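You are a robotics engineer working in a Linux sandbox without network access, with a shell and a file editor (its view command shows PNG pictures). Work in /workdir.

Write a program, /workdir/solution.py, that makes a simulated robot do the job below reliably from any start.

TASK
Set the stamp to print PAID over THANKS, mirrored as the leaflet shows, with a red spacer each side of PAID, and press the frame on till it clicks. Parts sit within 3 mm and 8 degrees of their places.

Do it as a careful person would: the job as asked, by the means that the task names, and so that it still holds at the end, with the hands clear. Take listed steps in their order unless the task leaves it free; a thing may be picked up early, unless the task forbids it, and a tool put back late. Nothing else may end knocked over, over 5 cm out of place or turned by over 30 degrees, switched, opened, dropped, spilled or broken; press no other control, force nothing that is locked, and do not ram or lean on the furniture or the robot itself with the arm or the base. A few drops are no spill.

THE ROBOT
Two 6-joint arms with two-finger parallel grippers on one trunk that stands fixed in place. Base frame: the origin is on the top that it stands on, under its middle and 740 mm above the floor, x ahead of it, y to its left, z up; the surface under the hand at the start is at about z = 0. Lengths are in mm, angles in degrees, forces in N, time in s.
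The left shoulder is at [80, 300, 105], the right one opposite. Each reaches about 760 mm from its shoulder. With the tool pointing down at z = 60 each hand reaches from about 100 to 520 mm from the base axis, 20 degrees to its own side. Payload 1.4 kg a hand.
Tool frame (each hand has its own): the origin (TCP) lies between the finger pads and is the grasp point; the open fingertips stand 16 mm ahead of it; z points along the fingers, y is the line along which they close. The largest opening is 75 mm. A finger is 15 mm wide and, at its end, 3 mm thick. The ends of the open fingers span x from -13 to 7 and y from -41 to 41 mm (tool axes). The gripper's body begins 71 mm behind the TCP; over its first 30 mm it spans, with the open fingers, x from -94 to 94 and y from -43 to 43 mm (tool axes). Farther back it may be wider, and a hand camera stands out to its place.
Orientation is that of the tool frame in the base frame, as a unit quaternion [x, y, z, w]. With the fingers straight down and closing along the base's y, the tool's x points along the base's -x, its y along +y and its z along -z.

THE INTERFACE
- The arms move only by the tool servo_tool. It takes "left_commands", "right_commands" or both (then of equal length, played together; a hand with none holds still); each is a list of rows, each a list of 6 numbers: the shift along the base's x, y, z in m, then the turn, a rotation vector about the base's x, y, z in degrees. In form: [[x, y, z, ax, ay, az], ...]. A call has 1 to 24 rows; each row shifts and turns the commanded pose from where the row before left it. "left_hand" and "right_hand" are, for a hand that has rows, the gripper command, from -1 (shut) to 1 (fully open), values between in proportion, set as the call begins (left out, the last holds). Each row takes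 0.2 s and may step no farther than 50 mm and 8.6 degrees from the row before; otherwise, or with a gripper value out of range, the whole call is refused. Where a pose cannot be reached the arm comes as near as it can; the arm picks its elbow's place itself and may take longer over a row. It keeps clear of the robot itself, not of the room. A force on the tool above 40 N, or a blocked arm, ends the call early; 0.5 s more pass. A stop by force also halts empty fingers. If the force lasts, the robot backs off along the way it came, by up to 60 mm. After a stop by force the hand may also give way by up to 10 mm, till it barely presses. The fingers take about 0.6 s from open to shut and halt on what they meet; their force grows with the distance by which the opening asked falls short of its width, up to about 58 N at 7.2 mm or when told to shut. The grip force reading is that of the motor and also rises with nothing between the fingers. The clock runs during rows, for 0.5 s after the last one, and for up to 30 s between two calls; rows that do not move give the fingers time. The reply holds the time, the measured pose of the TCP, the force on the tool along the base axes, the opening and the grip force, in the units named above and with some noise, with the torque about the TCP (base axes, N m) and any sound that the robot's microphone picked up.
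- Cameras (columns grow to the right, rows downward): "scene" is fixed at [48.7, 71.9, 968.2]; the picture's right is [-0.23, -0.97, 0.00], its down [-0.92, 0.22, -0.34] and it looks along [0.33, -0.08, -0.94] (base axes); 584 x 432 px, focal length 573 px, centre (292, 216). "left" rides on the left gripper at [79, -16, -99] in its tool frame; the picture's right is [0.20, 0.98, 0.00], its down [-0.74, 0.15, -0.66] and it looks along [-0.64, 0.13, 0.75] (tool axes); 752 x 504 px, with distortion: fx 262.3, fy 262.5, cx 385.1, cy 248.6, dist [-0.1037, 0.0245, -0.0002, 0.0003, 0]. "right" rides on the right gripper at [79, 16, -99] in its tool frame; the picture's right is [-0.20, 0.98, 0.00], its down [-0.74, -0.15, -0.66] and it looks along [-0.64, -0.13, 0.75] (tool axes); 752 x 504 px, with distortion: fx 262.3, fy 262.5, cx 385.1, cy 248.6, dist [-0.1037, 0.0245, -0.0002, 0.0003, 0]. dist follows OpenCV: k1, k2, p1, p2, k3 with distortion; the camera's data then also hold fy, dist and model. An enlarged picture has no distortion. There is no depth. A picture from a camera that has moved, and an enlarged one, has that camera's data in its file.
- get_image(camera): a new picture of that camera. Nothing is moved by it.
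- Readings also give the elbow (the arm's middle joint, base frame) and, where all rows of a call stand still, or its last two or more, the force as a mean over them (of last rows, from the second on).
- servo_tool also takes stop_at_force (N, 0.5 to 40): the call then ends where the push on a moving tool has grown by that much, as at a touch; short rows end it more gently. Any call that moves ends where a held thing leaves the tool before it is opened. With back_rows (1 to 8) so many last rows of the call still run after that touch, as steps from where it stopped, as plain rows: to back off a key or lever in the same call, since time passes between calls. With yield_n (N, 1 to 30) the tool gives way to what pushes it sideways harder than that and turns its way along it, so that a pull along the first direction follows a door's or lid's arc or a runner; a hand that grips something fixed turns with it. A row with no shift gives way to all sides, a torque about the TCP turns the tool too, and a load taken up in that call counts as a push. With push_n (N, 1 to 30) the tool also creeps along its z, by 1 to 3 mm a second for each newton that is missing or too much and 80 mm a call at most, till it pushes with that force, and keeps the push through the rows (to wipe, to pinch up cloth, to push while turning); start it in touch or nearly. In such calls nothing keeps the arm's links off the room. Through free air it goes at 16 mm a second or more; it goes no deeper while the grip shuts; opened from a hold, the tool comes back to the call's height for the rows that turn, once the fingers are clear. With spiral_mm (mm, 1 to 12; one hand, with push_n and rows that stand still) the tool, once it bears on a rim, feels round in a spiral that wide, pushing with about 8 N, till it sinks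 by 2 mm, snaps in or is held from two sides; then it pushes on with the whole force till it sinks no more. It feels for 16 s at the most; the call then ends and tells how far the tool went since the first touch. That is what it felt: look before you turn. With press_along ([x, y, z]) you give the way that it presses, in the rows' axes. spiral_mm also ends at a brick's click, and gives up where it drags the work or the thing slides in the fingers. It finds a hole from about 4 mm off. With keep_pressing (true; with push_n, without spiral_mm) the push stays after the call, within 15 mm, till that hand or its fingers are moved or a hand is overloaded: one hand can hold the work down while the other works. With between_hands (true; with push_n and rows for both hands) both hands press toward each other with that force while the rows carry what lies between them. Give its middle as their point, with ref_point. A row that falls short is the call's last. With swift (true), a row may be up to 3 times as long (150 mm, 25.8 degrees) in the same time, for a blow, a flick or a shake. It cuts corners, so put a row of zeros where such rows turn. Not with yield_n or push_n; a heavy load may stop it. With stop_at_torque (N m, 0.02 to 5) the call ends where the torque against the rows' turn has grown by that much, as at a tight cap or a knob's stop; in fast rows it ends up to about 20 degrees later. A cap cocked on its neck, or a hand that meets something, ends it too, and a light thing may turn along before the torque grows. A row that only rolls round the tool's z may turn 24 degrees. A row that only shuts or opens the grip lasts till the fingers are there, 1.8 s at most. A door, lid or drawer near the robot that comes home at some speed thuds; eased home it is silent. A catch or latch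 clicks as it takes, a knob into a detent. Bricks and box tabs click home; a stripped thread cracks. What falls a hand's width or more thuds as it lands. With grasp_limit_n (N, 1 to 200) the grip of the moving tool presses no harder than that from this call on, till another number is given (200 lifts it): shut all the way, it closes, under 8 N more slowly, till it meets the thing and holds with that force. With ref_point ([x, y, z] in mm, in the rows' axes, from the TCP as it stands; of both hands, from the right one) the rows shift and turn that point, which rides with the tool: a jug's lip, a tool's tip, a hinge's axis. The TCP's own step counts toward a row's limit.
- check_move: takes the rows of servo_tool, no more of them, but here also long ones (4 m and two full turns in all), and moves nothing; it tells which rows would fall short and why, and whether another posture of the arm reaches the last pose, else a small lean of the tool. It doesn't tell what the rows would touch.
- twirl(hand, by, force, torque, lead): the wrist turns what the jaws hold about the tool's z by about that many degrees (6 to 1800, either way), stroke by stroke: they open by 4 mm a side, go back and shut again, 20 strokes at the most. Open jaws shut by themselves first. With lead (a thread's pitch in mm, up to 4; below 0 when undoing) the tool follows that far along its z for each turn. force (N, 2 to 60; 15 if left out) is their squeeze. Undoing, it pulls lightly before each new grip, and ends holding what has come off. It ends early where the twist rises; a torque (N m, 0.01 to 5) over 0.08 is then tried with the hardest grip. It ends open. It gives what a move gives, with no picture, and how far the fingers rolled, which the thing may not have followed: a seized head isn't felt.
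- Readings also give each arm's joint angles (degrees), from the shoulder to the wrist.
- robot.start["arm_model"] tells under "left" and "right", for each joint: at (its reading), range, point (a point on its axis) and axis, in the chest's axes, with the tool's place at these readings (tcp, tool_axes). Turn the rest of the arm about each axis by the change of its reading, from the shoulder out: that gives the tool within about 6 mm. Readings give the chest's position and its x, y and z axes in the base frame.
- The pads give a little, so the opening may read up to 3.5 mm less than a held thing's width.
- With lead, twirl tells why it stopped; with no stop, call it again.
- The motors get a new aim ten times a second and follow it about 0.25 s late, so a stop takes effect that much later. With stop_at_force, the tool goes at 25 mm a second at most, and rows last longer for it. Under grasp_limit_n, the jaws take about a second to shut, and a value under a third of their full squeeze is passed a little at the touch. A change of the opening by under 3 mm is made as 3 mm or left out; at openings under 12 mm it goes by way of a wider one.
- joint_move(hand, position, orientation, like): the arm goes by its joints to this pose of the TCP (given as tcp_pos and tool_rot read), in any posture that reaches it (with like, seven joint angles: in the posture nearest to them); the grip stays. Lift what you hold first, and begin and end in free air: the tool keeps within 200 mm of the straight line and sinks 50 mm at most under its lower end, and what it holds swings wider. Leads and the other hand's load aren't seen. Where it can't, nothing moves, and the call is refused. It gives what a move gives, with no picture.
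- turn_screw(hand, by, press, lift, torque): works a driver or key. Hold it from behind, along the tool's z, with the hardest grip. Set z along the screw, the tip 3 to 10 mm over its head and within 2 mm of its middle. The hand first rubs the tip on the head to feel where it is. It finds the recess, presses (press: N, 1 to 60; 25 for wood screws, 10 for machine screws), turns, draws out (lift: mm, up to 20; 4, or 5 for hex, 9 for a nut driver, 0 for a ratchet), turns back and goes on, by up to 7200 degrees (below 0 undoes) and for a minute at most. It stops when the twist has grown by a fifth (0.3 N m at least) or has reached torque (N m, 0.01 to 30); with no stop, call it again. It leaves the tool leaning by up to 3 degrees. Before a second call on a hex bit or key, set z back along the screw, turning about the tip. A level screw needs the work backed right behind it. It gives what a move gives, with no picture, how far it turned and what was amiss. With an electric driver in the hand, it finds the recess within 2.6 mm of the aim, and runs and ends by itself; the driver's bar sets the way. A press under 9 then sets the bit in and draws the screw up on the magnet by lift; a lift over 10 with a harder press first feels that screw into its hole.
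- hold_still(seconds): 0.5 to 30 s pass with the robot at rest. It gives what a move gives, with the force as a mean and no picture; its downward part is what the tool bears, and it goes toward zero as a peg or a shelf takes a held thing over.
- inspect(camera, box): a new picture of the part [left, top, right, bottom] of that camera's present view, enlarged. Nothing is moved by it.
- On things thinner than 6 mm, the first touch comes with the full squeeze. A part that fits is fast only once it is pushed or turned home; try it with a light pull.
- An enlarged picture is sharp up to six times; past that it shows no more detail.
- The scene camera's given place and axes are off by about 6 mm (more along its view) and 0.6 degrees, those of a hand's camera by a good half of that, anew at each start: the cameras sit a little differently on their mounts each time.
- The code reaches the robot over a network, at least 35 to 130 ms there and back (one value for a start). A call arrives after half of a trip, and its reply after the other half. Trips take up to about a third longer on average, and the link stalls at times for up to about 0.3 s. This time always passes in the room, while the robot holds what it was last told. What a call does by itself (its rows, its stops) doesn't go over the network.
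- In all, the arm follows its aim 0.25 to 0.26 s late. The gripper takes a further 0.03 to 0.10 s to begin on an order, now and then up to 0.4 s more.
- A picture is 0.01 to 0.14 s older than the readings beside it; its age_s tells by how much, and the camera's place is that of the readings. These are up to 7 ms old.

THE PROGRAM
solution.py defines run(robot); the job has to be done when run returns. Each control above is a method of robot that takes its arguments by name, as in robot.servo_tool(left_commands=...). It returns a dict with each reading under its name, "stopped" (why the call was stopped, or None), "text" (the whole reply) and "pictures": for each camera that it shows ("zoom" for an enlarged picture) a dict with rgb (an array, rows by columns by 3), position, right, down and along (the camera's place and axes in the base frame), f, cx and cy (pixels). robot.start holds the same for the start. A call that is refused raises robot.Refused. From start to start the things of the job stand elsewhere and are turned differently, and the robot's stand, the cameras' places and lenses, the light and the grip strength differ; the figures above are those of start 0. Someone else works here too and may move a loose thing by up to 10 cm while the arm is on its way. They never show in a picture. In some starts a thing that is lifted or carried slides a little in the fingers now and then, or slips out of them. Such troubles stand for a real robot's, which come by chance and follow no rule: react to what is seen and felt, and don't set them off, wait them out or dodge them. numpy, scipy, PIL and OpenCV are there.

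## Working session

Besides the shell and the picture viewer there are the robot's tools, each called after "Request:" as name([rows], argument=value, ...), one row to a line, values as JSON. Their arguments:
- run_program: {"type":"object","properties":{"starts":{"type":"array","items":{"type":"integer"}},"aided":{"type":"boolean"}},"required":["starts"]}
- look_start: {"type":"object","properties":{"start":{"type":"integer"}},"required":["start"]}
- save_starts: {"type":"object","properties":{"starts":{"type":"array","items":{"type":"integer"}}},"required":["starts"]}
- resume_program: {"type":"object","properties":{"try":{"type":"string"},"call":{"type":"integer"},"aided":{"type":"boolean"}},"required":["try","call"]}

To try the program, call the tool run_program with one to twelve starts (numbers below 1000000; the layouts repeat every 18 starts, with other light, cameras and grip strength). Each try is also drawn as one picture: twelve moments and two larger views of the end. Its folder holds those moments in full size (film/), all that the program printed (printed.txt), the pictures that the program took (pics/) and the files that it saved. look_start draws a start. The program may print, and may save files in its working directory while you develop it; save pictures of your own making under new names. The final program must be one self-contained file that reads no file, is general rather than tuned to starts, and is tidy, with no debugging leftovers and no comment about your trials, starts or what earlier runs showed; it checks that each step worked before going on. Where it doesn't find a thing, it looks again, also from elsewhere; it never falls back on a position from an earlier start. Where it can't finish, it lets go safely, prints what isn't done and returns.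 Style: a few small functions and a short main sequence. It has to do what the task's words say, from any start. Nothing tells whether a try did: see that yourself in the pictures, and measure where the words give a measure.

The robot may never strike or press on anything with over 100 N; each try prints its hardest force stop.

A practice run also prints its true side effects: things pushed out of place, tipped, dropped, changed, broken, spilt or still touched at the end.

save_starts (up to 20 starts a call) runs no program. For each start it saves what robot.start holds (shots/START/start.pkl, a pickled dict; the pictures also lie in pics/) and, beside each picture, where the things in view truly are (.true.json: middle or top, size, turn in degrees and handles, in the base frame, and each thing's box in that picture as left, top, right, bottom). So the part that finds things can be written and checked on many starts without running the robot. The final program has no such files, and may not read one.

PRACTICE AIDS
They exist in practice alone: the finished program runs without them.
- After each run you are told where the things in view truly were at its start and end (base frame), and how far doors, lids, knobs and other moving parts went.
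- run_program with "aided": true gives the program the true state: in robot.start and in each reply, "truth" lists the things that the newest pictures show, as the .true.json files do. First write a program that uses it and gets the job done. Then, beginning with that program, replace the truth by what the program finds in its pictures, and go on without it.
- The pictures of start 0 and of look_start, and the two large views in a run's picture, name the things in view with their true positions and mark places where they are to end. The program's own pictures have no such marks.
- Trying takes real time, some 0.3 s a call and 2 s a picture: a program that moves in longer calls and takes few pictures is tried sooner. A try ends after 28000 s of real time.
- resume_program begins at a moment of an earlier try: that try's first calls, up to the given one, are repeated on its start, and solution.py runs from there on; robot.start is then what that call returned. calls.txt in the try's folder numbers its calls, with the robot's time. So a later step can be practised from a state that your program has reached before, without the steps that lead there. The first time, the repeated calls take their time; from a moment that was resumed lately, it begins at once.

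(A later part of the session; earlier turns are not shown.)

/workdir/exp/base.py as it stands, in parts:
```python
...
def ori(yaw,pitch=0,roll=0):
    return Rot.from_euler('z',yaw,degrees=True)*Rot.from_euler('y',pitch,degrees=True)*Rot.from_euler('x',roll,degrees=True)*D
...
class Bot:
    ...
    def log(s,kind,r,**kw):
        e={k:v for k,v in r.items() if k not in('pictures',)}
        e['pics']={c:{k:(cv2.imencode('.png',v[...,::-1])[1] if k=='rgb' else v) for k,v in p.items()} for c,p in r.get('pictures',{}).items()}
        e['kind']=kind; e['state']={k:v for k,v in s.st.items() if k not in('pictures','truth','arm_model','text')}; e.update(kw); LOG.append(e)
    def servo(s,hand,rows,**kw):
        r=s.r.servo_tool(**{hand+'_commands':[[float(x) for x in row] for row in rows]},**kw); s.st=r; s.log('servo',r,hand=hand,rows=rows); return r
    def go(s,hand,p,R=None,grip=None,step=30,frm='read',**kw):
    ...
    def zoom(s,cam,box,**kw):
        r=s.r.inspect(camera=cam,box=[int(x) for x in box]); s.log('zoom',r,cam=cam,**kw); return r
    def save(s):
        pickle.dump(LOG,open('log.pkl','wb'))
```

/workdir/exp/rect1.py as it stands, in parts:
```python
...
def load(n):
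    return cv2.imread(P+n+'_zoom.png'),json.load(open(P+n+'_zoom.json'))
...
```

View /tmp/a.png

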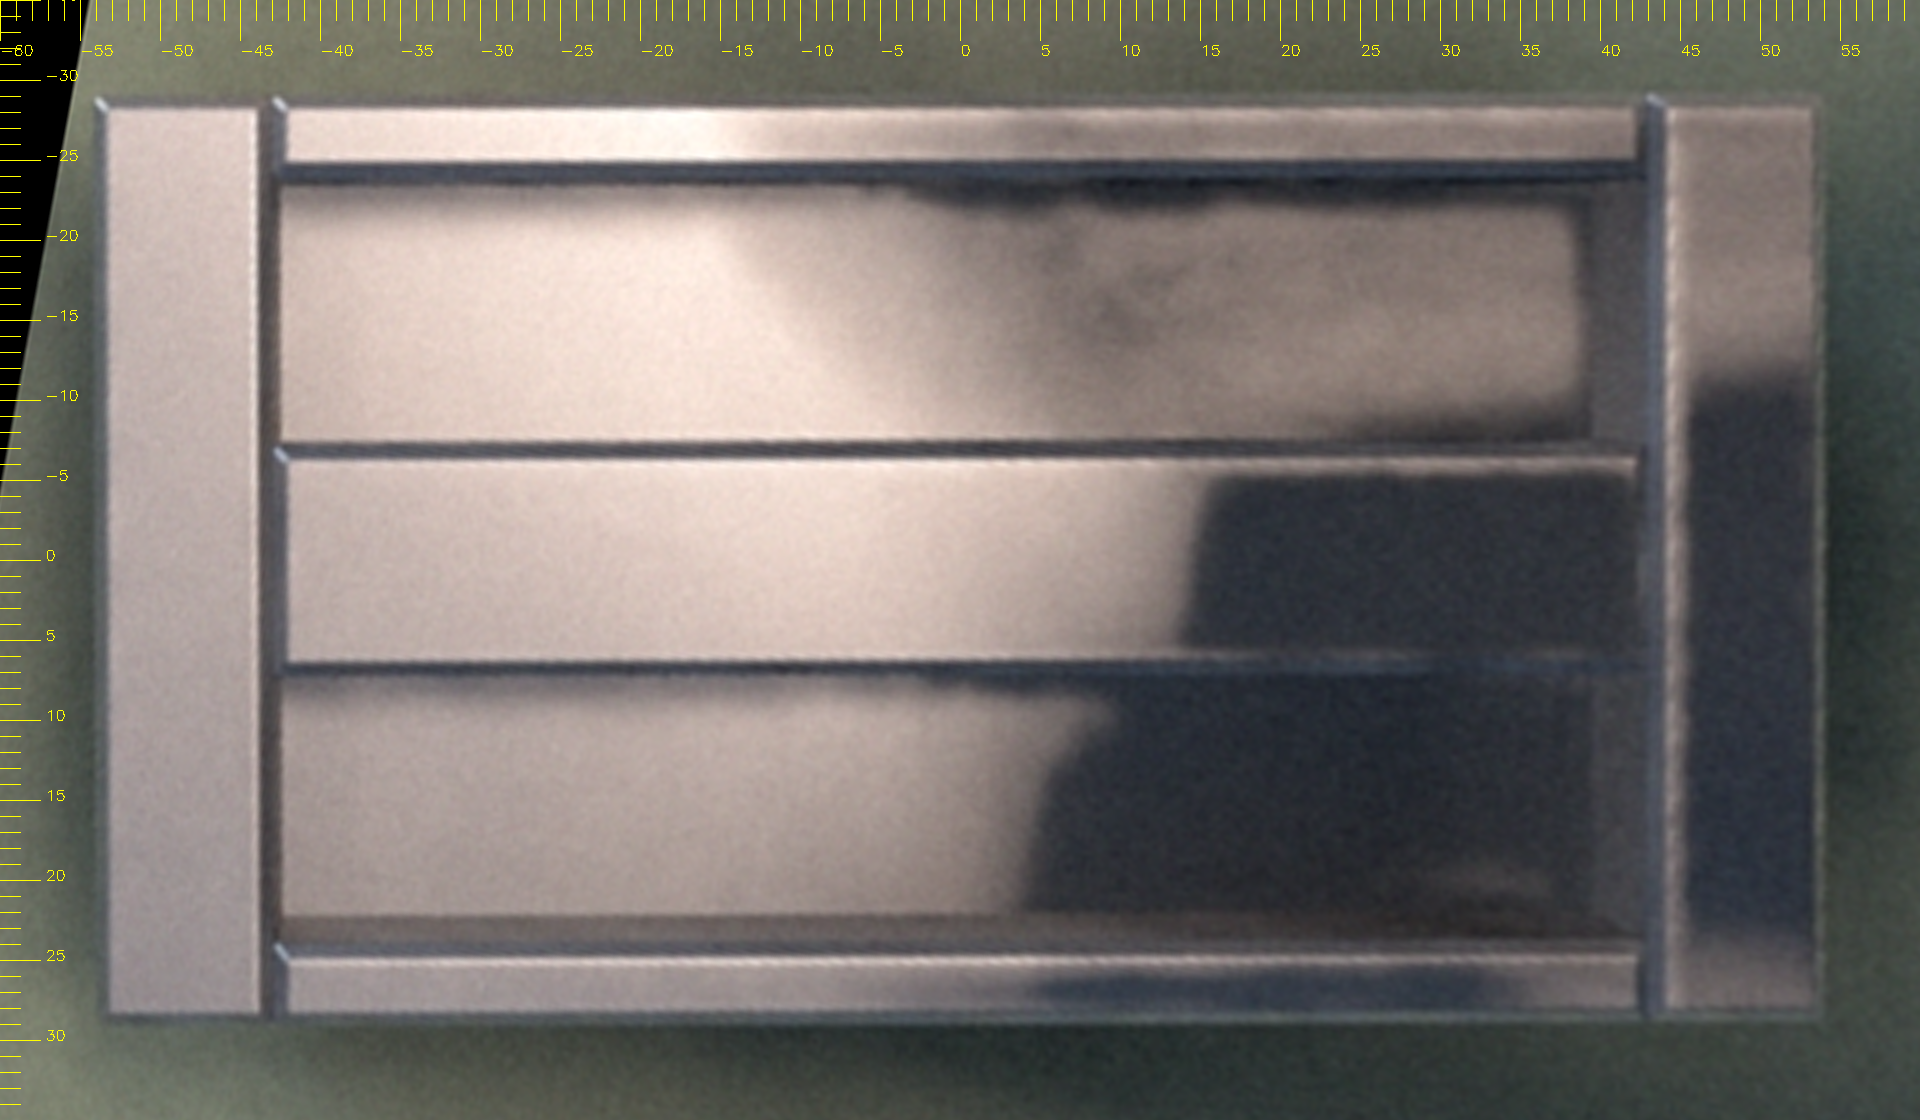

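```bash
cd /workdir; cat > exp/vis0.py <<'E'
import numpy as np, cv2, pickle
from scipy.spatial.transform import Rotation as Rot
np.set_printoptions(suppress=True,precision=2,linewidth=200)
def pose(p=(0,0,0),R=np.eye(3)):
    T=np.eye(4);T[:3,:3]=R;T[:3,3]=p;return T
def rot(v): return Rot.from_rotvec(np.array(v,float),degrees=True).as_matrix()
def rv(R): return Rot.from_matrix(R[:3,:3]).as_rotvec(degrees=True)
inv=np.linalg.inv
def app(T,P): return np.asarray(P,float)@T[:3,:3].T+T[:3,3]
def nudge(T,d): return T@pose(d[:3],rot(d[3:]))
def diff(A,B):
    M=inv(A)@B; return np.r_[M[:3,3],rv(M)]
class View:
    def __init__(s,c):
        rgb=c['rgb']
        if rgb.ndim<3: rgb=cv2.imdecode(rgb,1)[...,::-1]
        s.rgb=np.ascontiguousarray(rgb); s.h,s.w=rgb.shape[:2]
        s.T=pose(c['position'],Rot.from_matrix(np.array([c['right'],c['down'],c['along']]).T).as_matrix())
        s.f=np.array([c['f'],c.get('fy',c['f'])]); s.c=np.array([c['cx'],c['cy']])-.5
        s.k=c.get('dist',np.zeros(5))
        s.img=cv2.GaussianBlur(np.sqrt(s.rgb.astype('f4')+4)*16,(0,0),0.7)
    def px(s,Q):
        x=Q[...,:2]/np.maximum(Q[...,2:],1); r=np.minimum((x*x).sum(-1,keepdims=True),5)
        return s.c+s.f*x*(1+s.k[0]*r+s.k[1]*r*r)
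    def at(s,uv,img=None):
        img=s.img if img is None else img
        sh=uv.shape[:-1]; u=uv.reshape(sh[0],-1,2).astype('f4')
        return cv2.remap(img,u[...,0],u[...,1],cv2.INTER_LINEAR,borderMode=cv2.BORDER_REPLICATE).reshape(sh+img.shape[2:])
def samples(segs,step):
    P,D,I=[],[],[]
    for i,(a,b) in enumerate(segs):
        a=np.array(a,float);b=np.array(b,float);L=np.linalg.norm(b-a);n=max(1,int(L/step))
        for t in (np.arange(n)+.5)/n: P.append(a+t*(b-a));D.append((b-a)/L);I.append(i)
    return np.array(P),np.array(D),np.array(I)
def hidden(P,eye,lo,hi):
    d=eye-P; d=np.where(abs(d)<1e-9,1e-9,d)
    a=(np.array(lo)-P)/d;b=(np.array(hi)-P)/d
    return np.maximum(np.minimum(a,b).max(1),0)<np.minimum(np.maximum(a,b).min(1),1)
def rectl(x0,x1,y0,y1,z): 
    c=[(x0,y0,z),(x1,y0,z),(x1,y1,z),(x0,y1,z)]; return [(c[i],c[(i+1)%4]) for i in range(4)]
def fit(v,T,P,D,sig,prior,step=3,T0=None):
    """T: object in camera frame"""
    T0=T if T0 is None else T0
    for s in sig:
        Q=app(T,P); uv=v.px(Q); t=v.px(app(T,P+D*step/2))-uv; n=np.stack([-t[:,1],t[:,0]],1); n/=np.linalg.norm(n,axis=1,keepdims=True)+1e-9
        J=np.stack([((v.px(app(nudge(T,e*.01),P))-uv)*n).sum(1)*100 for e in np.eye(6)],1)
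        off=np.linspace(-3*s-1,3*s+1,int(12*s+5))
        g=v.at(uv[:,None,None]+n[:,None,None]*off[None,:,None,None]+t[:,None,None]*np.linspace(-1,1,7)[None,None,:,None]).mean(2)
        g=np.linalg.norm(np.gradient(g,off,axis=1),axis=2)
        ok=(uv>3).all(1)&(uv<[v.w-4,v.h-4]).all(1)
        g=g*g; g=g/(g.max(1,keepdims=True)+4)*ok[:,None]
        pk=np.zeros_like(g); pk[:,1:-1]=g[:,1:-1]*((g[:,1:-1]>g[:,:-2])&(g[:,1:-1]>=g[:,2:]))
        sub=np.zeros_like(g); sub[:,1:-1]=np.clip((g[:,2:]-g[:,:-2])/(2*(2*g[:,1:-1]-g[:,2:]-g[:,:-2])+1e-9),-.5,.5)*(off[1]-off[0])
        pk=np.sqrt(pk); o=off+sub
        d=np.zeros(6); e0=diff(T,T0); W=np.diag(1/np.array(prior,float)**2)
        for it in range(5):
            w=pk*np.exp(-.5*((o-(J@d)[:,None])/s)**2); m=(w*o).sum(1)/(w.sum(1)+1e-9); w=w.sum(1); w=w/(w+.15)
            k=w/max(s,1)**2/4
            H=J.T@(J*k[:,None])+W; d=np.linalg.solve(H,J.T@(k*m)+W@e0)
        T=nudge(T,d)
    return T,w,m-J@d,ok,np.sqrt(np.diag(inv(H)))
def mount_edges(eye):
    segs=rectl(44,53.2,-28.2,28.2,35)+rectl(-53.2,-44,-28.2,28.2,35)+rectl(-42.2,42.2,-6.3,6.3,35)+rectl(-42.2,42.2,24.85,28.2,35)+rectl(-42.2,42.2,-28.2,-24.85,35)
    segs+=rectl(-54,54,-29,29,34.2)
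    segs+=[((-42,y,34.1),(42,y,34.1)) for y in(-23.95,-7.2,7.2,23.95)]
    P,D,I=samples(segs,3)
    ok=~hidden(P,eye,(-53.9,-28.9,0),(53.9,28.9,34))
    return P[ok],D[ok]
def draw(v,T,P,w=None,k=1,im=None):
    im=cv2.resize(v.rgb[...,::-1],None,fx=k,fy=k,interpolation=cv2.INTER_CUBIC) if im is None else im
    for i,p in enumerate((v.px(app(T,P))+.5)*k-.5):
        cv2.circle(im,(int(p[0]*16),int(p[1]*16)),16,(0,255,0) if w is None or w[i]>.5 else (0,0,255),-1,cv2.LINE_AA,4)
    return im
E
cat > exp/an2.py <<'E'
import sys; sys.path.insert(0,'exp')
from vis0 import *
L=pickle.load(open(sys.argv[1]+'/log.pkl','rb'))
m=[t for t in L[0]['truth'] if 'mount' in t['name']][0]
M=pose([*m['centre'][:2],0],rot([0,0,m['yaw']]))
for h in('left','right'):
    A=[];b=[]
    for e in L:
        if e['kind']=='img' and e['cam']==h:
            s=e['state'];R=Rot.from_quat(s[h+'_tool_rot']).as_matrix()
            A.append(np.hstack([R,np.eye(3)]));b.append(e['pics'][h]['position']-np.array(s[h+'_tcp_pos']))
    A=np.vstack(A);b=np.hstack(b);x=np.linalg.lstsq(A,b,rcond=None)[0];print(h,x,(A@x-b).reshape(-1,3).std(0))
ims=[]
for e in L:
    if e['kind']=='zoom' and e['cam']=='left':
        v=View(e['pics']['zoom']); T0=inv(v.T)@M
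        P,D=mount_edges(inv(T0)[:3,3]); k=v.f[0]/T0[2,3]
        T,w,r,ok,sd=fit(v,T0,P,D,[k*x for x in(4,4,3,3,2,2,1.4,1,.7,.5,.35,.25)]+[1,1],[5,5,5,2,2,3])
        C=M@inv(T)
        print(C[:3,3]-v.T[:3,3],rv(C@inv(v.T)),round(w[ok].mean(),2),sd)
        ims.append(draw(v,T,P,w))
ims=[cv2.resize(i,(752,503)) for i in ims]
cv2.imwrite('/tmp/a.png',np.vstack([np.hstack(ims[i:i+3]) for i in(0,6,15)]))
E
python3 exp/an2.py runs/005_start10
```

```text
left [ 79.06 -16.3  -99.86  -0.7    0.05   0.13] [0.18 0.17 0.18]
right [  79.31   16.79 -100.04   -0.14    0.18   -0.68] [0.21 0.32 0.2 ]
[ 5.82  3.21 -0.56] [ 0.81  0.12 -1.31] 0.8 [0.11 0.17 0.16 0.18 0.28 0.14]
[ 5.58  4.01 -1.6 ] [ 0.44 -0.06 -1.36] 0.8 [0.16 0.49 0.51 0.38 0.24 0.13]
[ 5.74  4.24 -1.94] [ 0.39 -0.11 -1.36] 0.82 [0.21 0.46 0.48 0.37 0.33 0.16]
[ 4.58  0.25 -1.21] [ 0.76 -0.42 -1.32] 0.74 [0.15 0.21 0.17 0.32 0.37 0.1 ]
[-0.84 -2.9  -0.88] [ 0.34  0.28 -1.24] 0.8 [0.21 0.34 0.36 0.49 0.4  0.11]
[ 6.15  2.12 -1.19] [ 0.32 -0.05 -1.21] 0.8 [0.2  0.28 0.31 0.4  0.43 0.11]
[-0.93  4.83 -3.63] [ 0.74 -0.16 -1.39] 0.78 [0.15 0.2  0.17 0.35 0.16 0.06]
[-1.83  5.4  -3.46] [ 0.55 -0.37 -1.51] 0.81 [0.39 0.28 0.32 0.47 0.57 0.09]
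[-3.14  2.18 -2.02] [ 1.11 -0.32 -1.28] 0.72 [0.18 0.14 0.22 0.26 0.43 0.11]
[-0.86  3.98 -2.39] [-0.19 -0.63 -1.39] 0.75 [0.16 0.27 0.19 0.48 0.35 0.07]
[-3.29  2.73 -2.78] [ 0.25 -1.45 -1.37] 0.79 [0.37 0.35 0.37 0.62 0.65 0.09]
[ 0.65  4.21 -2.4 ] [-0.25 -0.14 -1.42] 0.83 [0.24 0.2  0.3  0.37 0.54 0.11]
[-3.73  0.71 -3.19] [ 0.61 -0.64 -1.06] 0.79 [0.13 0.18 0.16 0.26 0.33 0.11]
[-4.18 -1.11 -3.86] [ 1.26 -0.71 -1.19] 0.82 [0.17 0.3  0.33 0.37 0.38 0.12]
[-4.98  1.33 -2.56] [ 0.31 -1.04 -1.18] 0.81 [0.19 0.37 0.41 0.45 0.38 0.12]
[ 5.09  4.26 -1.27] [ 1.58 -0.2  -0.83] 0.84 [0.06 0.16 0.09 0.09 0.15 0.16]
[ 4.56  3.18 -3.49] [ 1.23 -0.61 -0.71] 0.83 [0.2  0.72 0.45 0.23 0.13 0.15]
[ 8.33  5.02 -5.8 ] [ 0.46 -0.54 -1.31] 0.83 [0.31 0.76 0.46 0.25 0.18 0.2 ]
```

View /tmp/a.png

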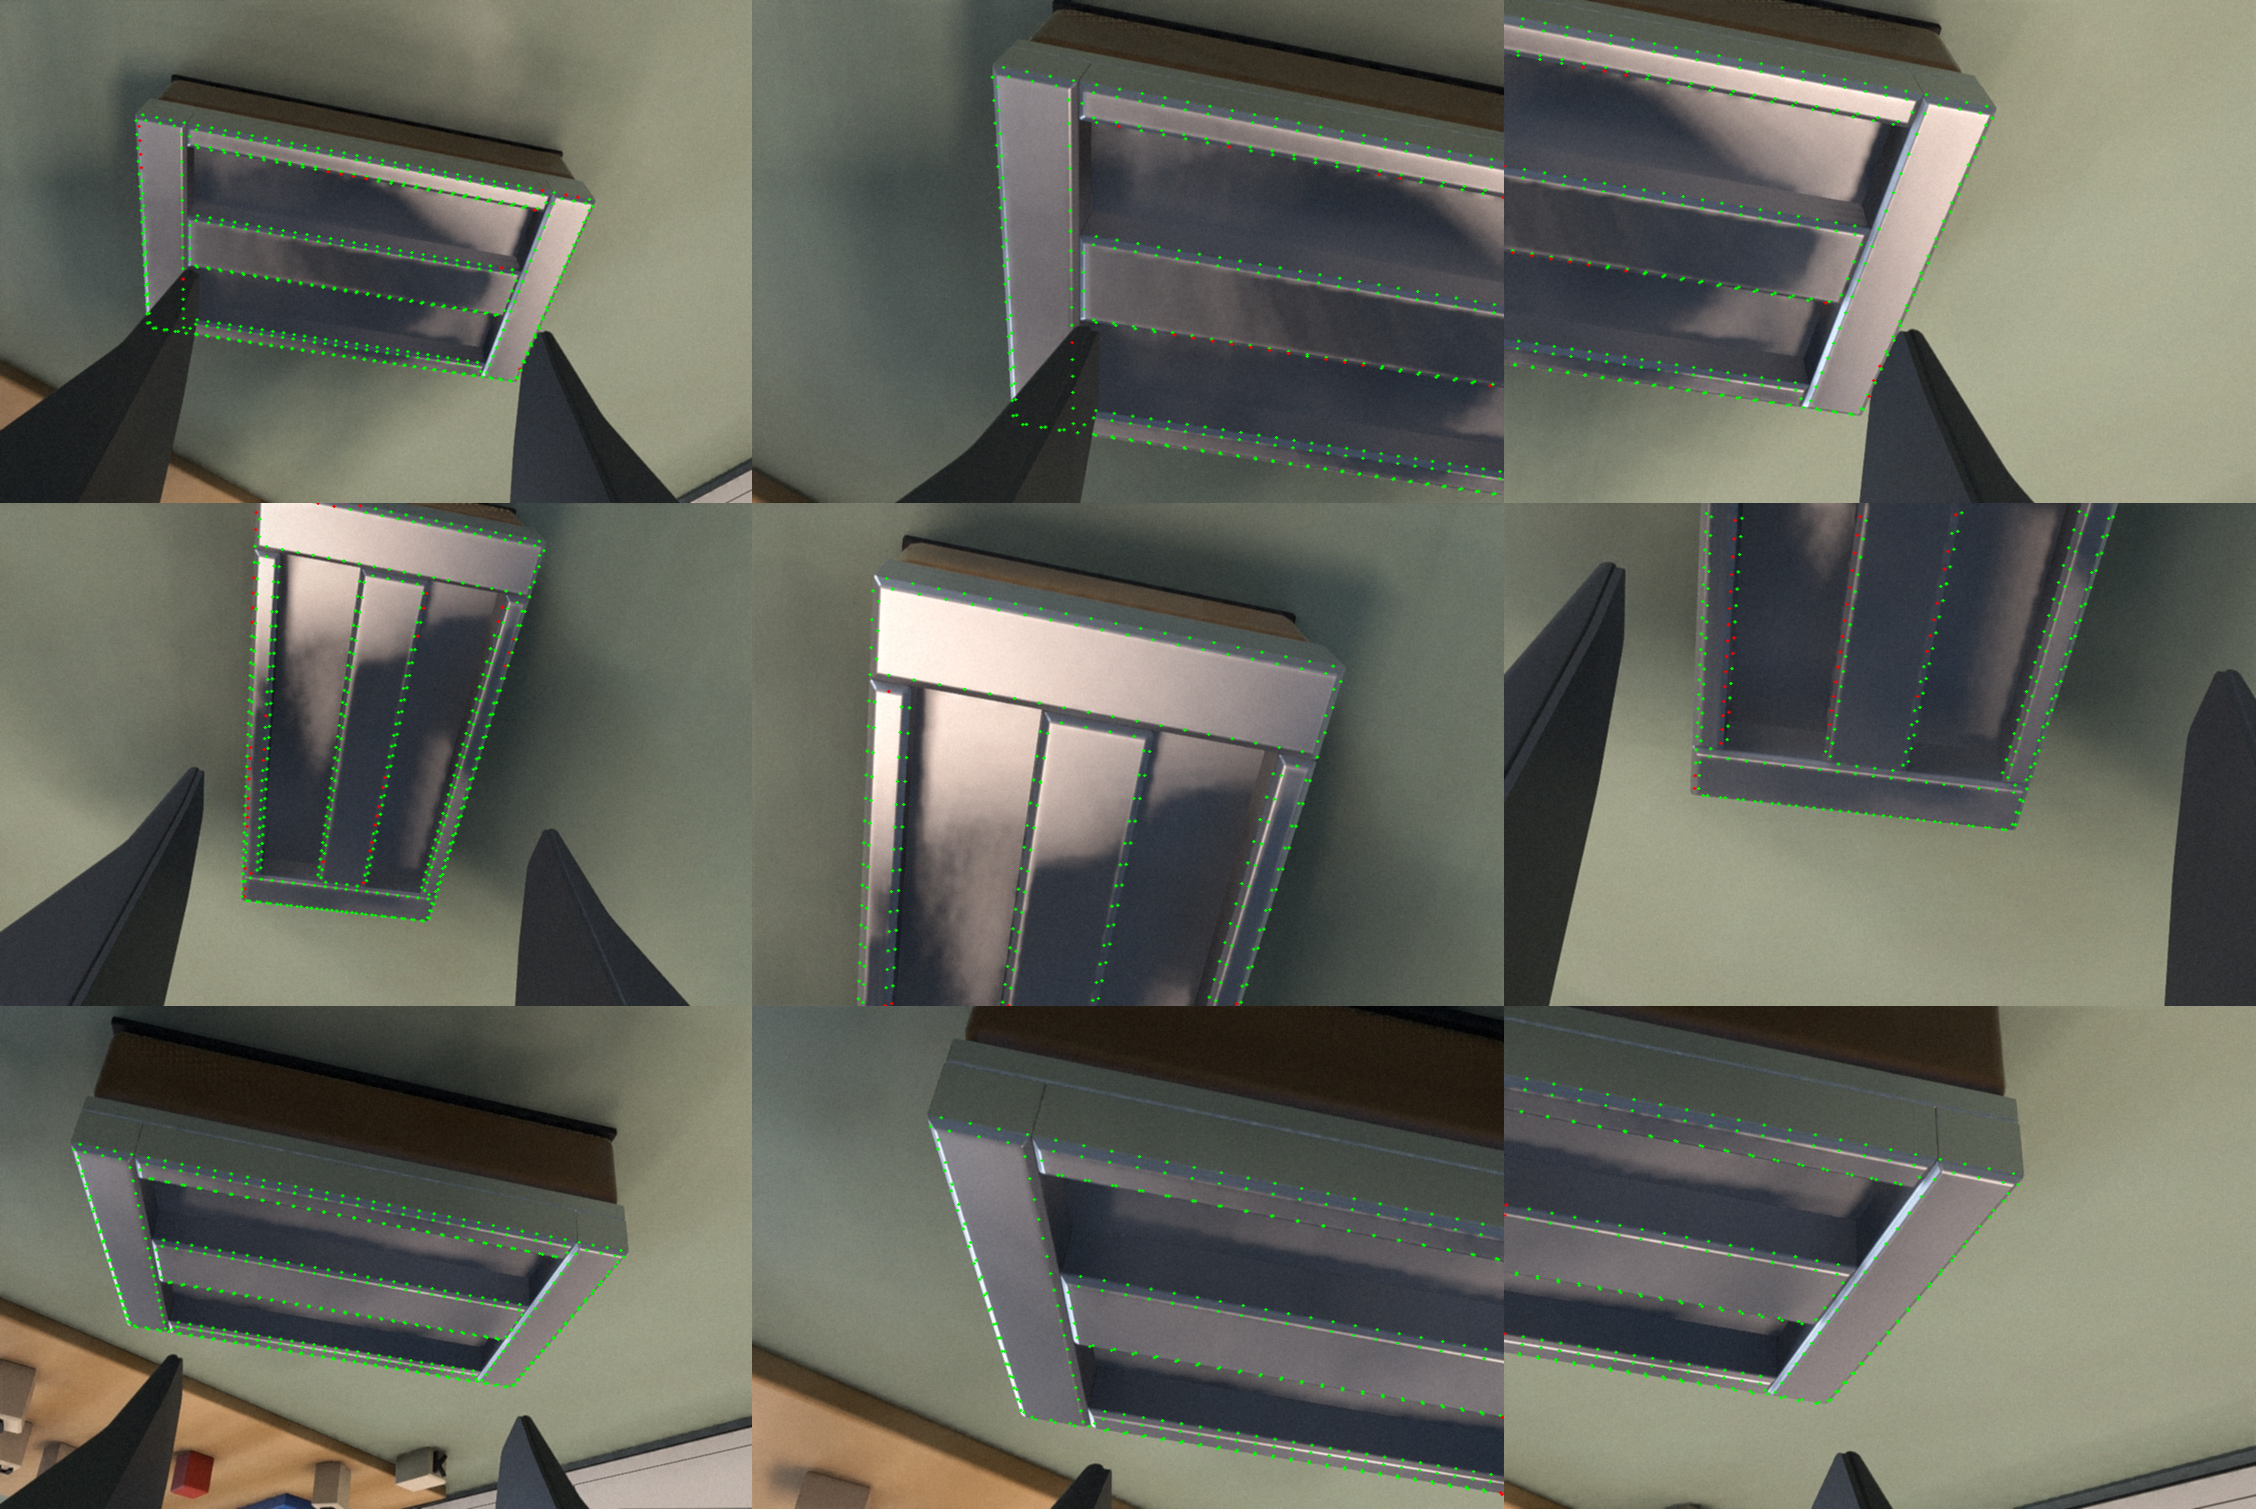

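```bash
cd /workdir; cat exp/base.py > solution.py; cat >> solution.py <<'E'
def run(robot):
    b=Bot(robot)
    T=robot.start['truth']
    m=[t for t in T if 'mount' in t['name']][0]; p=np.array(m['centre'])
    yaw=(m['yaw']+40+90)%180-90-40
    b.go('left',p+[0,0,100],ori(yaw))
    b.go('left',p+[0,0,62],ori(yaw))
    def step(d,n=1,z=0,pic=True):
        rows=[list(np.array(d[:3])/1000/n)+list(np.array(d[3:])/n if len(d)>3 else [0,0,0])]*n+[[0]*6]*z
        b.servo('left',rows)
        if pic: b.zoom('left',[235,70,535,271])
    for i in range(3): step([0,0,0])
    for d in ([0,.5,0],[0,-.5,0],[.5,0,0],[-.5,0,0],[0,0,-.5],[0,0,.5]):
        for i in range(8): step(d)
    for d in ([0,2,0],[0,-2,0],[2,0,0],[-2,0,0],[0,0,-2],[0,0,2]):
        for i in range(4): step(d)
    for i in range(3):
        step([0,0,20],4); step([0,0,-20],4)
    step([0,0,0],1,10)
    b.save()
E
cat > exp/an3.py <<'E'
import sys; sys.path.insert(0,'exp')
from vis0 import *
L=pickle.load(open(sys.argv[1]+'/log.pkl','rb'))
m=[t for t in L[0]['truth'] if 'mount' in t['name']][0]
M=pose([*m['centre'][:2],0],rot([0,0,m['yaw']]))
cum=np.zeros(3); p0=None; E=np.eye(4); first=True
for e in L:
    if e['kind']=='servo':
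        d=np.sum(e['rows'],0)[:3]*1000; cum+=d; s=e['state']
    if e['kind']=='zoom' and e['cam']=='left':
        v=View(e['pics']['zoom']); T0=inv(v.T@E)@M
        P,D=mount_edges(inv(T0)[:3,3]); k=v.f[0]/T0[2,3]
        T,w,r,ok,sd=fit(v,T0,P,D,[k*x for x in((4,4,3,3,2,2,1.4) if first else ())+(1,.7,.5,.35,.25)]+[1,1],[5,5,5,2,2,3])
        C=M@inv(T); E=inv(v.T)@C
        R=Rot.from_quat(s['left_tool_rot']).as_matrix(); p=np.array(s['left_tcp_pos'])
        tr=app(C@inv(v.T),p+R@[0,0,16]); rd=p+R@[0,0,16]
        if first: p0=rd;t0=tr;cum*=0;R0=R; first=False
        print('%5.1f'%s['clock'],'cmd',cum,'read',(rd-p0).round(1),'true-read',(tr-t0-rd+p0).round(2),rv(C@inv(v.T)),'q',s['left_joint angles'],np.round(s['left_ft_force']))
E
```

```text
(no output)
```

Request:
run_program(starts=[1], aided=true)

```text
start 1: the program ran to its end; ended at 78 s after 166 calls; force stops 0; side effects: none; picture: runs/006_start1/film.png
truly, at the start (base frame, mm): stamp mount middle [294.0, 54.0, 18.0], turned 47.0 degrees; blank spacer middle [322.0, -129.0, 19.0], turned 22.0 degrees; letter p block middle [413.0, -215.0, 21.0], turned 19.0 degrees; letter a block middle [360.0, -175.0, 21.0], turned -105.0 degrees; letter i block middle [241.0, -120.0, 21.0], turned -38.0 degrees; letter d block middle [283.0, -210.0, 21.0], turned 134.0 degrees; blank spacer middle [488.0, -97.0, 19.0], turned -72.0 degrees; letter t block middle [281.0, -353.0, 7.0], turned 172.0 degrees; letter h block middle [378.0, -321.0, 21.0], turned -179.0 degrees; letter a block middle [425.0, -326.0, 21.0], turned -176.0 degrees; letter n block middle [347.0, -52.0, 7.0], turned 64.0 degrees; letter k block middle [455.0, -121.0, 21.0], turned -56.0 degrees; letter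 s block middle [134.0, -217.0, 13.0], turned -6.0 degrees; type frame middle [498.0, -290.0, 13.0], turned 120.0 degrees; letter l block middle [360.0, -231.0, 21.0], turned 177.0 degrees; type board middle [365.0, -203.0, 4.0], turned -89.0 degrees
truly, at the end (base frame, mm): stamp mount middle [294.0, 54.0, 18.0], turned 47.0 degrees; blank spacer middle [322.0, -129.0, 19.0], turned 22.0 degrees; letter p block middle [413.0, -215.0, 21.0], turned 19.0 degrees; letter a block middle [360.0, -175.0, 21.0], turned -105.0 degrees; letter i block middle [241.0, -120.0, 21.0], turned -38.0 degrees; letter d block middle [283.0, -210.0, 21.0], turned 134.0 degrees; blank spacer middle [488.0, -97.0, 19.0], turned -72.0 degrees; letter t block middle [281.0, -353.0, 7.0], turned 172.0 degrees; letter h block middle [378.0, -321.0, 21.0], turned -179.0 degrees; letter a block middle [425.0, -326.0, 21.0], turned -176.0 degrees; letter n block middle [347.0, -52.0, 7.0], turned 64.0 degrees; letter k block middle [455.0, -121.0, 21.0], turned -56.0 degrees; letter s block middle [134.0, -217.0, 13.0], turned -6.0 degrees; type frame middle [498.0, -290.0, 13.0], turned 120.0 degrees; letter l block middle [360.0, -231.0, 21.0], turned 177.0 degrees; type board middle [365.0, -203.0, 4.0], turned -89.0 degrees
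```

```bash
cd /workdir; python3 exp/an3.py runs/006_start1
```

```text
  4.2 cmd [-0. -0. -0.] read [0. 0. 0.] true-read [0. 0. 0.] [ 0.88 -5.27 -0.34] q [39.1, 15.3, 0.0, 96.9, 67.5, 90.0, 86.1] [-0.  0.  0.]
  5.1 cmd [0. 0. 0.] read [ 0.   0.  -0.1] true-read [-0.14  0.08 -0.01] [ 0.83 -5.45 -0.19] q [39.1, 15.3, 0.0, 96.9, 67.5, 90.0, 86.1] [ 1.  0. -0.]
  5.9 cmd [0. 0. 0.] read [ 0.   0.1 -0.1] true-read [-0.11  0.15 -0.12] [ 0.8  -5.45 -0.27] q [39.1, 15.3, 0.0, 96.9, 67.5, 90.0, 86.1] [-0.  0.  1.]
  6.8 cmd [0.  0.5 0. ] read [ 0.1  1.  -0.5] true-read [-0.74 -0.05 -0.28] [ 0.83 -5.45 -0.33] q [38.9, 15.3, 0.0, 97.1, 67.4, 90.0, 86.1] [ 2. -1.  1.]
  7.6 cmd [0. 1. 0.] read [-0.3  0.5 -0.7] true-read [-1.27 -0.57 -0.05] [ 1.2  -6.15 -0.38] q [39.0, 15.3, 0.0, 97.1, 67.4, 90.0, 86.1] [1. 0. 0.]
  8.4 cmd [0.  1.5 0. ] read [-0.2  1.2 -1.3] true-read [-1.57 -0.87  0.01] [ 1.13 -6.01 -0.42] q [38.9, 15.3, 0.0, 97.2, 67.4, 90.0, 86.0] [ 0. -1.  0.]
  9.3 cmd [0. 2. 0.] read [-0.3  1.1 -1.3] true-read [-1.73 -1.13  0.17] [ 1.15 -6.12 -0.42] q [38.9, 15.3, 0.0, 97.2, 67.4, 90.0, 86.0] [1. 0. 0.]
 10.1 cmd [0.  2.5 0. ] read [-0.9  2.4 -2.2] true-read [-1.62 -1.31 -0.05] [ 1.06 -6.08 -0.5 ] q [38.8, 15.3, 0.0, 97.5, 67.3, 90.0, 85.9] [ 0. -0.  0.]
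 11.0 cmd [0. 3. 0.] read [-0.9  2.4 -2.3] true-read [-1.42 -1.29  0.  ] [ 1.11 -6.   -0.5 ] q [38.9, 15.3, 0.0, 97.5, 67.3, 90.0, 85.9] [ 1. -1. -0.]
 11.8 cmd [0.  3.5 0. ] read [-1.1  2.9 -2.5] true-read [-1.54 -1.33 -0.05] [ 0.92 -6.11 -0.5 ] q [38.8, 15.3, 0.0, 97.6, 67.3, 90.0, 85.8] [ 1. -1.  0.]
 12.6 cmd [0. 4. 0.] read [-1.2  3.9 -3.2] true-read [-1.88 -1.19  0.24] [ 0.85 -6.07 -0.57] q [38.7, 15.2, 0.0, 97.8, 67.3, 90.0, 85.7] [-2. -0. -1.]
 13.5 cmd [0.  3.5 0. ] read [-1.4  3.9 -3.2] true-read [-1.72 -1.04 -0.05] [ 0.98 -6.21 -0.55] q [38.7, 15.2, 0.0, 97.8, 67.3, 90.0, 85.7] [ 0. -0. -0.]
 14.3 cmd [0. 3. 0.] read [-1.3  3.7 -3.2] true-read [-1.64 -1.09  0.27] [ 0.87 -6.07 -0.51] q [38.7, 15.2, 0.0, 97.8, 67.3, 90.0, 85.7] [1. 0. 0.]
 15.2 cmd [0.  2.5 0. ] read [-1.3  3.7 -3.2] true-read [-1.64 -1.    0.2 ] [ 0.84 -6.14 -0.56] q [38.7, 15.2, 0.0, 97.8, 67.3, 90.0, 85.7] [-0. -0.  0.]
 16.0 cmd [0. 2. 0.] read [-1.9  3.3 -3.3] true-read [-1.22 -0.78  0.1 ] [ 0.96 -6.15 -0.45] q [38.8, 15.2, 0.0, 97.8, 67.3, 90.0, 85.7] [-1.  0. -0.]
 16.8 cmd [0.  1.5 0. ] read [-1.9  3.3 -3.2] true-read [-1.18 -0.77  0.09] [ 0.98 -6.07 -0.45] q [38.8, 15.2, 0.0, 97.8, 67.3, 90.0, 85.7] [0. 1. 0.]
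 17.7 cmd [0. 1. 0.] read [-2.   3.  -3.2] true-read [-1.05 -0.65 -0.03] [ 1.09 -6.09 -0.44] q [38.9, 15.2, 0.0, 97.7, 67.3, 90.0, 85.8] [-1.  1. -0.]
 18.5 cmd [0.  0.5 0. ] read [-2.1  2.9 -3.2] true-read [-0.82 -0.44  0.14] [ 0.97 -6.03 -0.4 ] q [38.9, 15.2, 0.0, 97.7, 67.3, 90.0, 85.8] [-0.  1.  1.]
 19.4 cmd [0. 0. 0.] read [-2.4  2.4 -3. ] true-read [-0.74 -0.02  0.26] [ 0.8  -6.19 -0.32] q [39.0, 15.2, 0.0, 97.7, 67.3, 90.0, 85.9] [-1.  1.  0.]
 20.2 cmd [0.5 0.  0. ] read [-0.8  1.7 -2.7] true-read [-0.91 -0.16  0.47] [ 0.88 -6.13 -0.34] q [38.9, 15.4, 0.0, 97.4, 67.3, 90.0, 85.9] [ 0.  0. -0.]
 21.1 cmd [1. 0. 0.] read [-0.7  1.6 -2.7] true-read [-0.89 -0.25  0.54] [ 0.91 -6.1  -0.4 ] q [38.9, 15.4, 0.0, 97.4, 67.3, 90.0, 85.9] [-1.  1. -1.]
 21.9 cmd [1.5 0.  0. ] read [ 0.1  1.4 -2. ] true-read [-0.44  0.05 -0.24] [ 0.63 -5.6  -0.3 ] q [38.8, 15.5, 0.0, 97.2, 67.3, 90.0, 85.9] [-0.  0. -0.]
 22.7 cmd [2. 0. 0.] read [ 0.1  1.4 -1.9] true-read [-0.23 -0.19 -0.26] [ 1.01 -5.25 -0.38] q [38.8, 15.5, 0.0, 97.2, 67.3, 90.0, 85.9] [-1. -0. -1.]
 23.6 cmd [2.5 0.  0. ] read [ 1.3  1.2 -2.6] true-read [-0.62 -0.38 -0.11] [ 0.82 -5.53 -0.42] q [38.7, 15.7, 0.0, 97.0, 67.3, 90.0, 85.8] [-0. -1. -0.]
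 24.4 cmd [3. 0. 0.] read [ 1.   1.  -2.5] true-read [-0.32 -0.22 -0.16] [ 0.8  -5.37 -0.48] q [38.8, 15.7, 0.0, 97.0, 67.3, 90.0, 85.8] [-1.  1.  0.]
 25.2 cmd [3.5 0.  0. ] read [ 1.1  1.  -2.5] true-read [-0.08  0.26 -0.58] [ 0.78 -5.35 -0.26] q [38.8, 15.7, 0.0, 97.0, 67.3, 90.0, 85.8] [ 0. -0. -1.]
 26.1 cmd [4. 0. 0.] read [ 2.2  0.3 -2.1] true-read [-0.35  0.12 -0.83] [ 0.95 -5.29 -0.13] q [38.8, 15.9, 0.0, 96.6, 67.4, 90.0, 85.8] [ 0.  1. -0.]
 26.9 cmd [3.5 0.  0. ] read [ 2.3  0.3 -2.1] true-read [-0.46  0.02 -0.51] [ 0.77 -5.4  -0.24] q [38.8, 15.9, 0.0, 96.6, 67.4, 90.0, 85.8] [-1.  1.  0.]
 27.8 cmd [3. 0. 0.] read [ 2.3  0.3 -2.1] true-read [-0.38 -0.08 -0.32] [ 0.74 -5.38 -0.38] q [38.8, 15.9, 0.0, 96.6, 67.4, 90.0, 85.8] [-1.  0.  0.]
 28.6 cmd [2.5 0.  0. ] read [ 2.3  0.3 -2.1] true-read [-0.8  -0.65 -0.2 ] [ 1.05 -5.58 -0.45] q [38.8, 15.9, 0.0, 96.6, 67.4, 90.0, 85.8] [-1.  1.  0.]
 29.4 cmd [2. 0. 0.] read [ 1.9  0.1 -2.3] true-read [-0.82 -1.12  0.04] [ 1.43 -6.07 -0.44] q [38.9, 15.9, 0.0, 96.7, 67.4, 90.0, 85.8] [ 0. -0.  1.]
 30.3 cmd [1.5 0.  0. ] read [ 1.9  0.1 -2.4] true-read [-1.   -1.04  0.46] [ 0.96 -6.27 -0.46] q [38.9, 15.9, 0.0, 96.7, 67.4, 90.0, 85.8] [-0. -0.  0.]
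 31.1 cmd [1. 0. 0.] read [ 0.6 -0.3 -2.4] true-read [-0.75 -0.58 -0.03] [ 0.99 -6.08 -0.42] q [39.0, 15.9, 0.0, 96.8, 67.4, 90.0, 85.9] [ 2. -2.  0.]
 32.0 cmd [0.5 0.  0. ] read [ 0.4  0.6 -3.3] true-read [-0.61 -0.32  0.14] [ 1.07 -6.12 -0.36] q [39.0, 15.9, 0.0, 97.0, 67.4, 90.0, 85.9] [ 1. -0.  1.]
 32.8 cmd [0. 0. 0.] read [ 0.4  0.7 -3.3] true-read [-0.64 -0.34 -0.27] [ 1.28 -6.23 -0.32] q [38.9, 15.9, 0.0, 97.0, 67.4, 90.0, 85.9] [ 2. -0.  1.]
 33.6 cmd [ 0.   0.  -0.5] read [-0.4  1.1 -3.8] true-read [-0.53 -0.19 -0.38] [ 1.23 -6.1  -0.26] q [39.0, 15.8, 0.0, 97.2, 67.3, 90.0, 85.9] [ 0. -1.  0.]
 34.5 cmd [ 0.  0. -1.] read [-0.4  1.1 -4.2] true-read [-0.75 -0.05  0.94] [-0.29 -6.39 -0.23] q [39.0, 15.8, 0.0, 97.3, 67.3, 90.0, 85.9] [ 0. -1. -1.]
 35.3 cmd [ 0.   0.  -1.5] read [-0.5  1.2 -4.2] true-read [-0.86  0.11  0.57] [-0.37 -6.53 -0.27] q [39.0, 15.8, 0.0, 97.3, 67.2, 90.0, 85.9] [ 1. -0.  0.]
 36.2 cmd [ 0.  0. -2.] read [-0.5  1.2 -4.2] true-read [-0.9   0.17  0.18] [-0.07 -6.68 -0.23] q [39.0, 15.8, 0.0, 97.3, 67.2, 90.0, 85.9] [ 0. -1.  1.]
 37.0 cmd [ 0.   0.  -2.5] read [-0.6  1.3 -5.8] true-read [-0.63 -0.02 -0.19] [ 1.01 -6.05 -0.31] q [39.0, 15.8, 0.0, 97.6, 66.9, 90.0, 85.9] [ 0. -1. -0.]
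 37.8 cmd [ 0.  0. -3.] read [-0.6  1.3 -5.7] true-read [-0.54 -0.04 -0.35] [ 1.13 -6.   -0.32] q [39.0, 15.8, 0.0, 97.6, 66.9, 90.0, 85.9] [1. 0. 1.]
 38.7 cmd [ 0.   0.  -3.5] read [-0.6  1.3 -5.7] true-read [-0.54 -0.13 -0.18] [ 1.12 -5.91 -0.35] q [39.0, 15.8, 0.0, 97.6, 66.9, 90.0, 85.9] [ 0. -0.  0.]
 39.5 cmd [ 0.  0. -4.] read [-0.8  1.4 -7. ] true-read [-0.28 -0.12  0.09] [ 1.09 -5.8  -0.36] q [39.0, 15.8, 0.0, 97.9, 66.7, 90.0, 85.9] [ 0. -0.  0.]
 40.3 cmd [ 0.   0.  -3.5] read [-0.8  1.4 -7. ] true-read [-0.3  -0.09 -0.01] [ 1.13 -5.8  -0.34] q [39.0, 15.8, 0.0, 97.9, 66.7, 90.0, 85.9] [-0. -1.  0.]
 41.2 cmd [ 0.  0. -3.] read [-0.8  1.4 -6.9] true-read [-0.5   0.01 -0.02] [ 0.85 -5.97 -0.26] q [39.0, 15.8, 0.0, 97.9, 66.7, 90.0, 85.9] [ 0.  1. -1.]
 42.0 cmd [ 0.   0.  -2.5] read [-0.8  1.6 -6.6] true-read [-0.48 -0.04 -0.18] [ 0.96 -6.01 -0.29] q [39.0, 15.8, 0.0, 97.8, 66.8, 90.0, 85.9] [-0. -0. -1.]
 42.9 cmd [ 0.  0. -2.] read [-0.8  1.5 -6.7] true-read [-0.51 -0.1   0.23] [ 0.76 -5.99 -0.35] q [39.0, 15.8, 0.0, 97.8, 66.7, 90.0, 85.9] [ 1. -0.  0.]
 43.7 cmd [ 0.   0.  -1.5] read [-0.5  1.3 -5.7] true-read [-0.35 -0.14 -0.08] [ 0.88 -6.11 -0.32] q [39.0, 15.8, 0.0, 97.6, 66.9, 90.0, 85.9] [-1. -0.  0.]
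 44.5 cmd [ 0.  0. -1.] read [-0.5  1.3 -5.7] true-read [-0.31 -0.21  0.04] [ 0.86 -5.99 -0.39] q [39.0, 15.8, 0.0, 97.6, 66.9, 90.0, 85.9] [ 0. -0. -0.]
 45.4 cmd [ 0.   0.  -0.5] read [-1.4  1.8 -5.3] true-read [-0.34 -0.21  0.02] [ 0.83 -6.1  -0.38] q [39.0, 15.7, 0.0, 97.6, 67.1, 90.0, 85.9] [ 0. -0. -0.]
 46.2 cmd [0. 0. 0.] read [-1.2  1.8 -4.9] true-read [-0.58 -0.3  -0.14] [ 0.93 -5.95 -0.38] q [39.0, 15.8, 0.0, 97.5, 67.2, 90.0, 85.9] [-0. -0. -0.]
 47.1 cmd [0. 2. 0.] read [-0.2  2.7 -3.5] true-read [-0.33 -0.5  -0.47] [ 0.78 -5.4  -0.38] q [38.7, 15.5, 0.0, 97.5, 67.2, 90.0, 85.8] [ 1. -3.  1.]
 47.9 cmd [0. 4. 0.] read [ 0.1  3.6 -3.6] true-read [-0.65 -0.43 -0.39] [ 0.79 -5.32 -0.41] q [38.6, 15.4, 0.0, 97.6, 67.2, 90.0, 85.6] [ 0. -1.  0.]
 48.7 cmd [0. 6. 0.] read [-0.4  5.1 -3.4] true-read [-0.41 -0.04 -0.72] [ 0.92 -5.16 -0.37] q [38.4, 15.1, 0.0, 98.0, 67.1, 90.0, 85.4] [ 0. -2.  0.]
 49.6 cmd [0. 8. 0.] read [-1.2  7.4 -3.3] true-read [-0.22  0.42 -0.71] [ 0.81 -4.86 -0.27] q [38.2, 14.8, 0.0, 98.4, 67.1, 90.0, 85.2] [ 0. -2. -0.]
 50.4 cmd [0. 6. 0.] read [-1.6  6.9 -3.4] true-read [-0.41  0.35 -0.09] [ 0.7  -5.45 -0.34] q [38.3, 14.8, 0.0, 98.3, 67.2, 90.0, 85.3] [-1.  0. -1.]
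 51.2 cmd [0. 4. 0.] read [-1.4  5.7 -2.6] true-read [-1.15 -0.71  0.39] [ 1.02 -6.59 -0.43] q [38.5, 14.8, 0.0, 98.2, 67.2, 90.0, 85.4] [-1.  2. -1.]
 52.1 cmd [0. 2. 0.] read [-0.6  3.8 -2.2] true-read [-1.38 -0.06  0.8 ] [-0.22 -7.19 -0.26] q [38.6, 15.0, 0.0, 97.8, 67.2, 90.0, 85.6] [-1.  0. -0.]
 52.9 cmd [0. 0. 0.] read [-0.8  2.3 -1.8] true-read [-0.54 -0.12  0.5 ] [ 1.15 -6.26 -0.4 ] q [38.9, 15.1, 0.0, 97.6, 67.2, 90.0, 85.8] [-0.  1. -0.]
 53.8 cmd [2. 0. 0.] read [ 0.4  1.7 -2. ] true-read [-0.41 -0.43 -0.31] [ 1.15 -5.57 -0.33] q [38.8, 15.4, 0.0, 97.2, 67.3, 90.0, 85.9] [1. 1. 0.]
 54.6 cmd [4. 0. 0.] read [ 2.1  0.6 -2.2] true-read [-1.4  -1.22  0.58] [ 1.05 -6.18 -0.54] q [38.7, 15.8, 0.0, 96.7, 67.4, 90.0, 85.8] [-0.  0.  0.]
 55.5 cmd [6. 0. 0.] read [ 4.   0.1 -2.8] true-read [-1.55 -1.52  0.17] [ 1.22 -6.25 -0.59] q [38.6, 16.4, 0.0, 96.2, 67.5, 90.0, 85.7] [-2.  2. -2.]
 56.3 cmd [8. 0. 0.] read [ 6.1  0.5 -2.4] true-read [-2.52 -1.24  1.12] [-0.32 -7.01 -0.41] q [38.3, 16.6, 0.0, 95.9, 67.5, 90.0, 85.4] [-1.  0. -1.]
 57.1 cmd [6. 0. 0.] read [ 6.2  0.6 -2.3] true-read [-2.67 -1.    1.04] [-0.83 -7.25 -0.28] q [38.3, 16.5, 0.0, 95.9, 67.5, 90.0, 85.4] [ 0. -2.  0.]
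 58.0 cmd [4. 0. 0.] read [ 4.7  0.4 -3.1] true-read [-1.68 -0.    0.83] [-0.65 -7.17 -0.14] q [38.5, 16.5, 0.0, 96.1, 67.5, 90.0, 85.4] [ 1. -0. -1.]
 58.8 cmd [2. 0. 0.] read [ 1.9  1.1 -4.2] true-read [-0.95  0.22  0.47] [-0.17 -6.88 -0.2 ] q [38.7, 16.3, 0.0, 96.7, 67.5, 90.0, 85.7] [ 0. -1.  0.]
 59.7 cmd [0. 0. 0.] read [ 0.4  0.9 -3.7] true-read [-0.96  0.46  0.11] [-0.33 -6.83 -0.09] q [38.9, 16.0, 0.0, 96.9, 67.4, 90.0, 85.9] [ 2. -1.  1.]
 60.6 cmd [ 0.  0. -2.] read [-0.9  1.4 -5.7] true-read [-0.59  0.72  0.16] [-0.47 -6.79 -0.07] q [38.9, 15.9, 0.0, 97.5, 67.1, 90.0, 85.9] [-1.  1. -1.]
 61.4 cmd [ 0.  0. -4.] read [ 0.5  1.  -6.2] true-read [-0.93  0.1   0.37] [-0.22 -6.59 -0.2 ] q [38.9, 15.9, 0.0, 97.6, 66.7, 90.0, 85.9] [0. 0. 1.]
 62.3 cmd [ 0.  0. -6.] read [-0.5  1.3 -8.4] true-read [-0.16  0.06 -0.27] [ 0.96 -6.05 -0.27] q [38.9, 15.9, 0.0, 98.1, 66.3, 90.0, 85.9] [0. 0. 0.]
 63.1 cmd [ 0.  0. -8.] read [  0.    1.2 -10.1] true-read [-0.28  0.39 -0.04] [-0.11 -6.36 -0.12] q [38.9, 15.9, 0.0, 98.4, 65.8, 90.0, 85.9] [1. 0. 0.]
 64.0 cmd [ 0.  0. -6.] read [-0.1  1.5 -9.8] true-read [-0.25  0.2  -0.37] [-0.21 -6.41 -0.09] q [38.9, 15.9, 0.0, 98.4, 65.9, 90.0, 85.9] [ 2. -1.  0.]
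 64.8 cmd [ 0.  0. -4.] read [-0.8  1.7 -9.2] true-read [-0.64  0.43  0.02] [-0.18 -6.53 -0.11] q [38.9, 15.9, 0.0, 98.3, 66.2, 90.0, 85.9] [ 1.  1. -1.]
 65.6 cmd [ 0.  0. -2.] read [-0.5  1.3 -6.9] true-read [-0.87  0.41 -0.18] [-0.45 -6.76 -0.04] q [38.9, 15.9, 0.0, 97.7, 66.7, 90.0, 85.9] [-0.  1. -1.]
 66.5 cmd [0. 0. 0.] read [-0.8  1.7 -5.9] true-read [-0.47 -0.21 -0.06] [ 0.75 -6.15 -0.34] q [38.9, 15.8, 0.0, 97.6, 67.0, 90.0, 85.9] [-1.  0.  0.]
 67.9 cmd [ 0.  0. 20.] read [-0.4  1.4 14.1] true-read [-0.02  0.29 -1.04] [ 1.17 -5.38  0.02] q [38.9, 15.3, 0.0, 93.7, 71.4, 90.0, 85.9] [ 0.  1. -1.]
 69.4 cmd [0. 0. 0.] read [ 0.6  1.4 -0.7] true-read [0.17 0.24 0.05] [ 0.84 -5.31 -0.35] q [38.8, 15.4, 0.0, 97.0, 67.5, 90.0, 86.0] [1. 0. 1.]
 70.8 cmd [ 0.  0. 20.] read [-1.4  1.3 14.7] true-read [ 0.74  1.02 -1.97] [ 1.32 -4.81  0.28] q [39.0, 15.2, 0.0, 93.7, 71.5, 90.0, 86.0] [ 0.  0. -0.]
 72.2 cmd [0. 0. 0.] read [ 1.   1.1 -0.7] true-read [ 1.28  1.6  -1.2 ] [ 0.57 -4.1   0.14] q [38.8, 15.4, 0.0, 96.9, 67.4, 90.0, 86.0] [-0. -1.  0.]
 73.7 cmd [ 0.  0. 20.] read [-0.7  1.4 14.7] true-read [ 2.16  1.81 -1.87] [ 0.73 -3.99  0.31] q [38.9, 15.4, 0.0, 93.5, 71.7, 90.0, 86.0] [-1.  1. -2.]
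 75.1 cmd [0. 0. 0.] read [-0.8  0.9 -0.8] true-read [ 2.24  2.39 -1.18] [ 0.49 -4.17  0.27] q [39.0, 15.3, 0.0, 97.1, 67.6, 90.0, 86.0] [ 0. -1.  0.]
 78.0 cmd [0. 0. 0.] read [-0.6  0.7 -0.9] true-read [ 2.11  2.21 -1.18] [ 0.42 -4.17  0.28] q [39.0, 15.3, 0.0, 97.1, 67.5, 90.0, 86.0] [ 0. -0.  1.]
```

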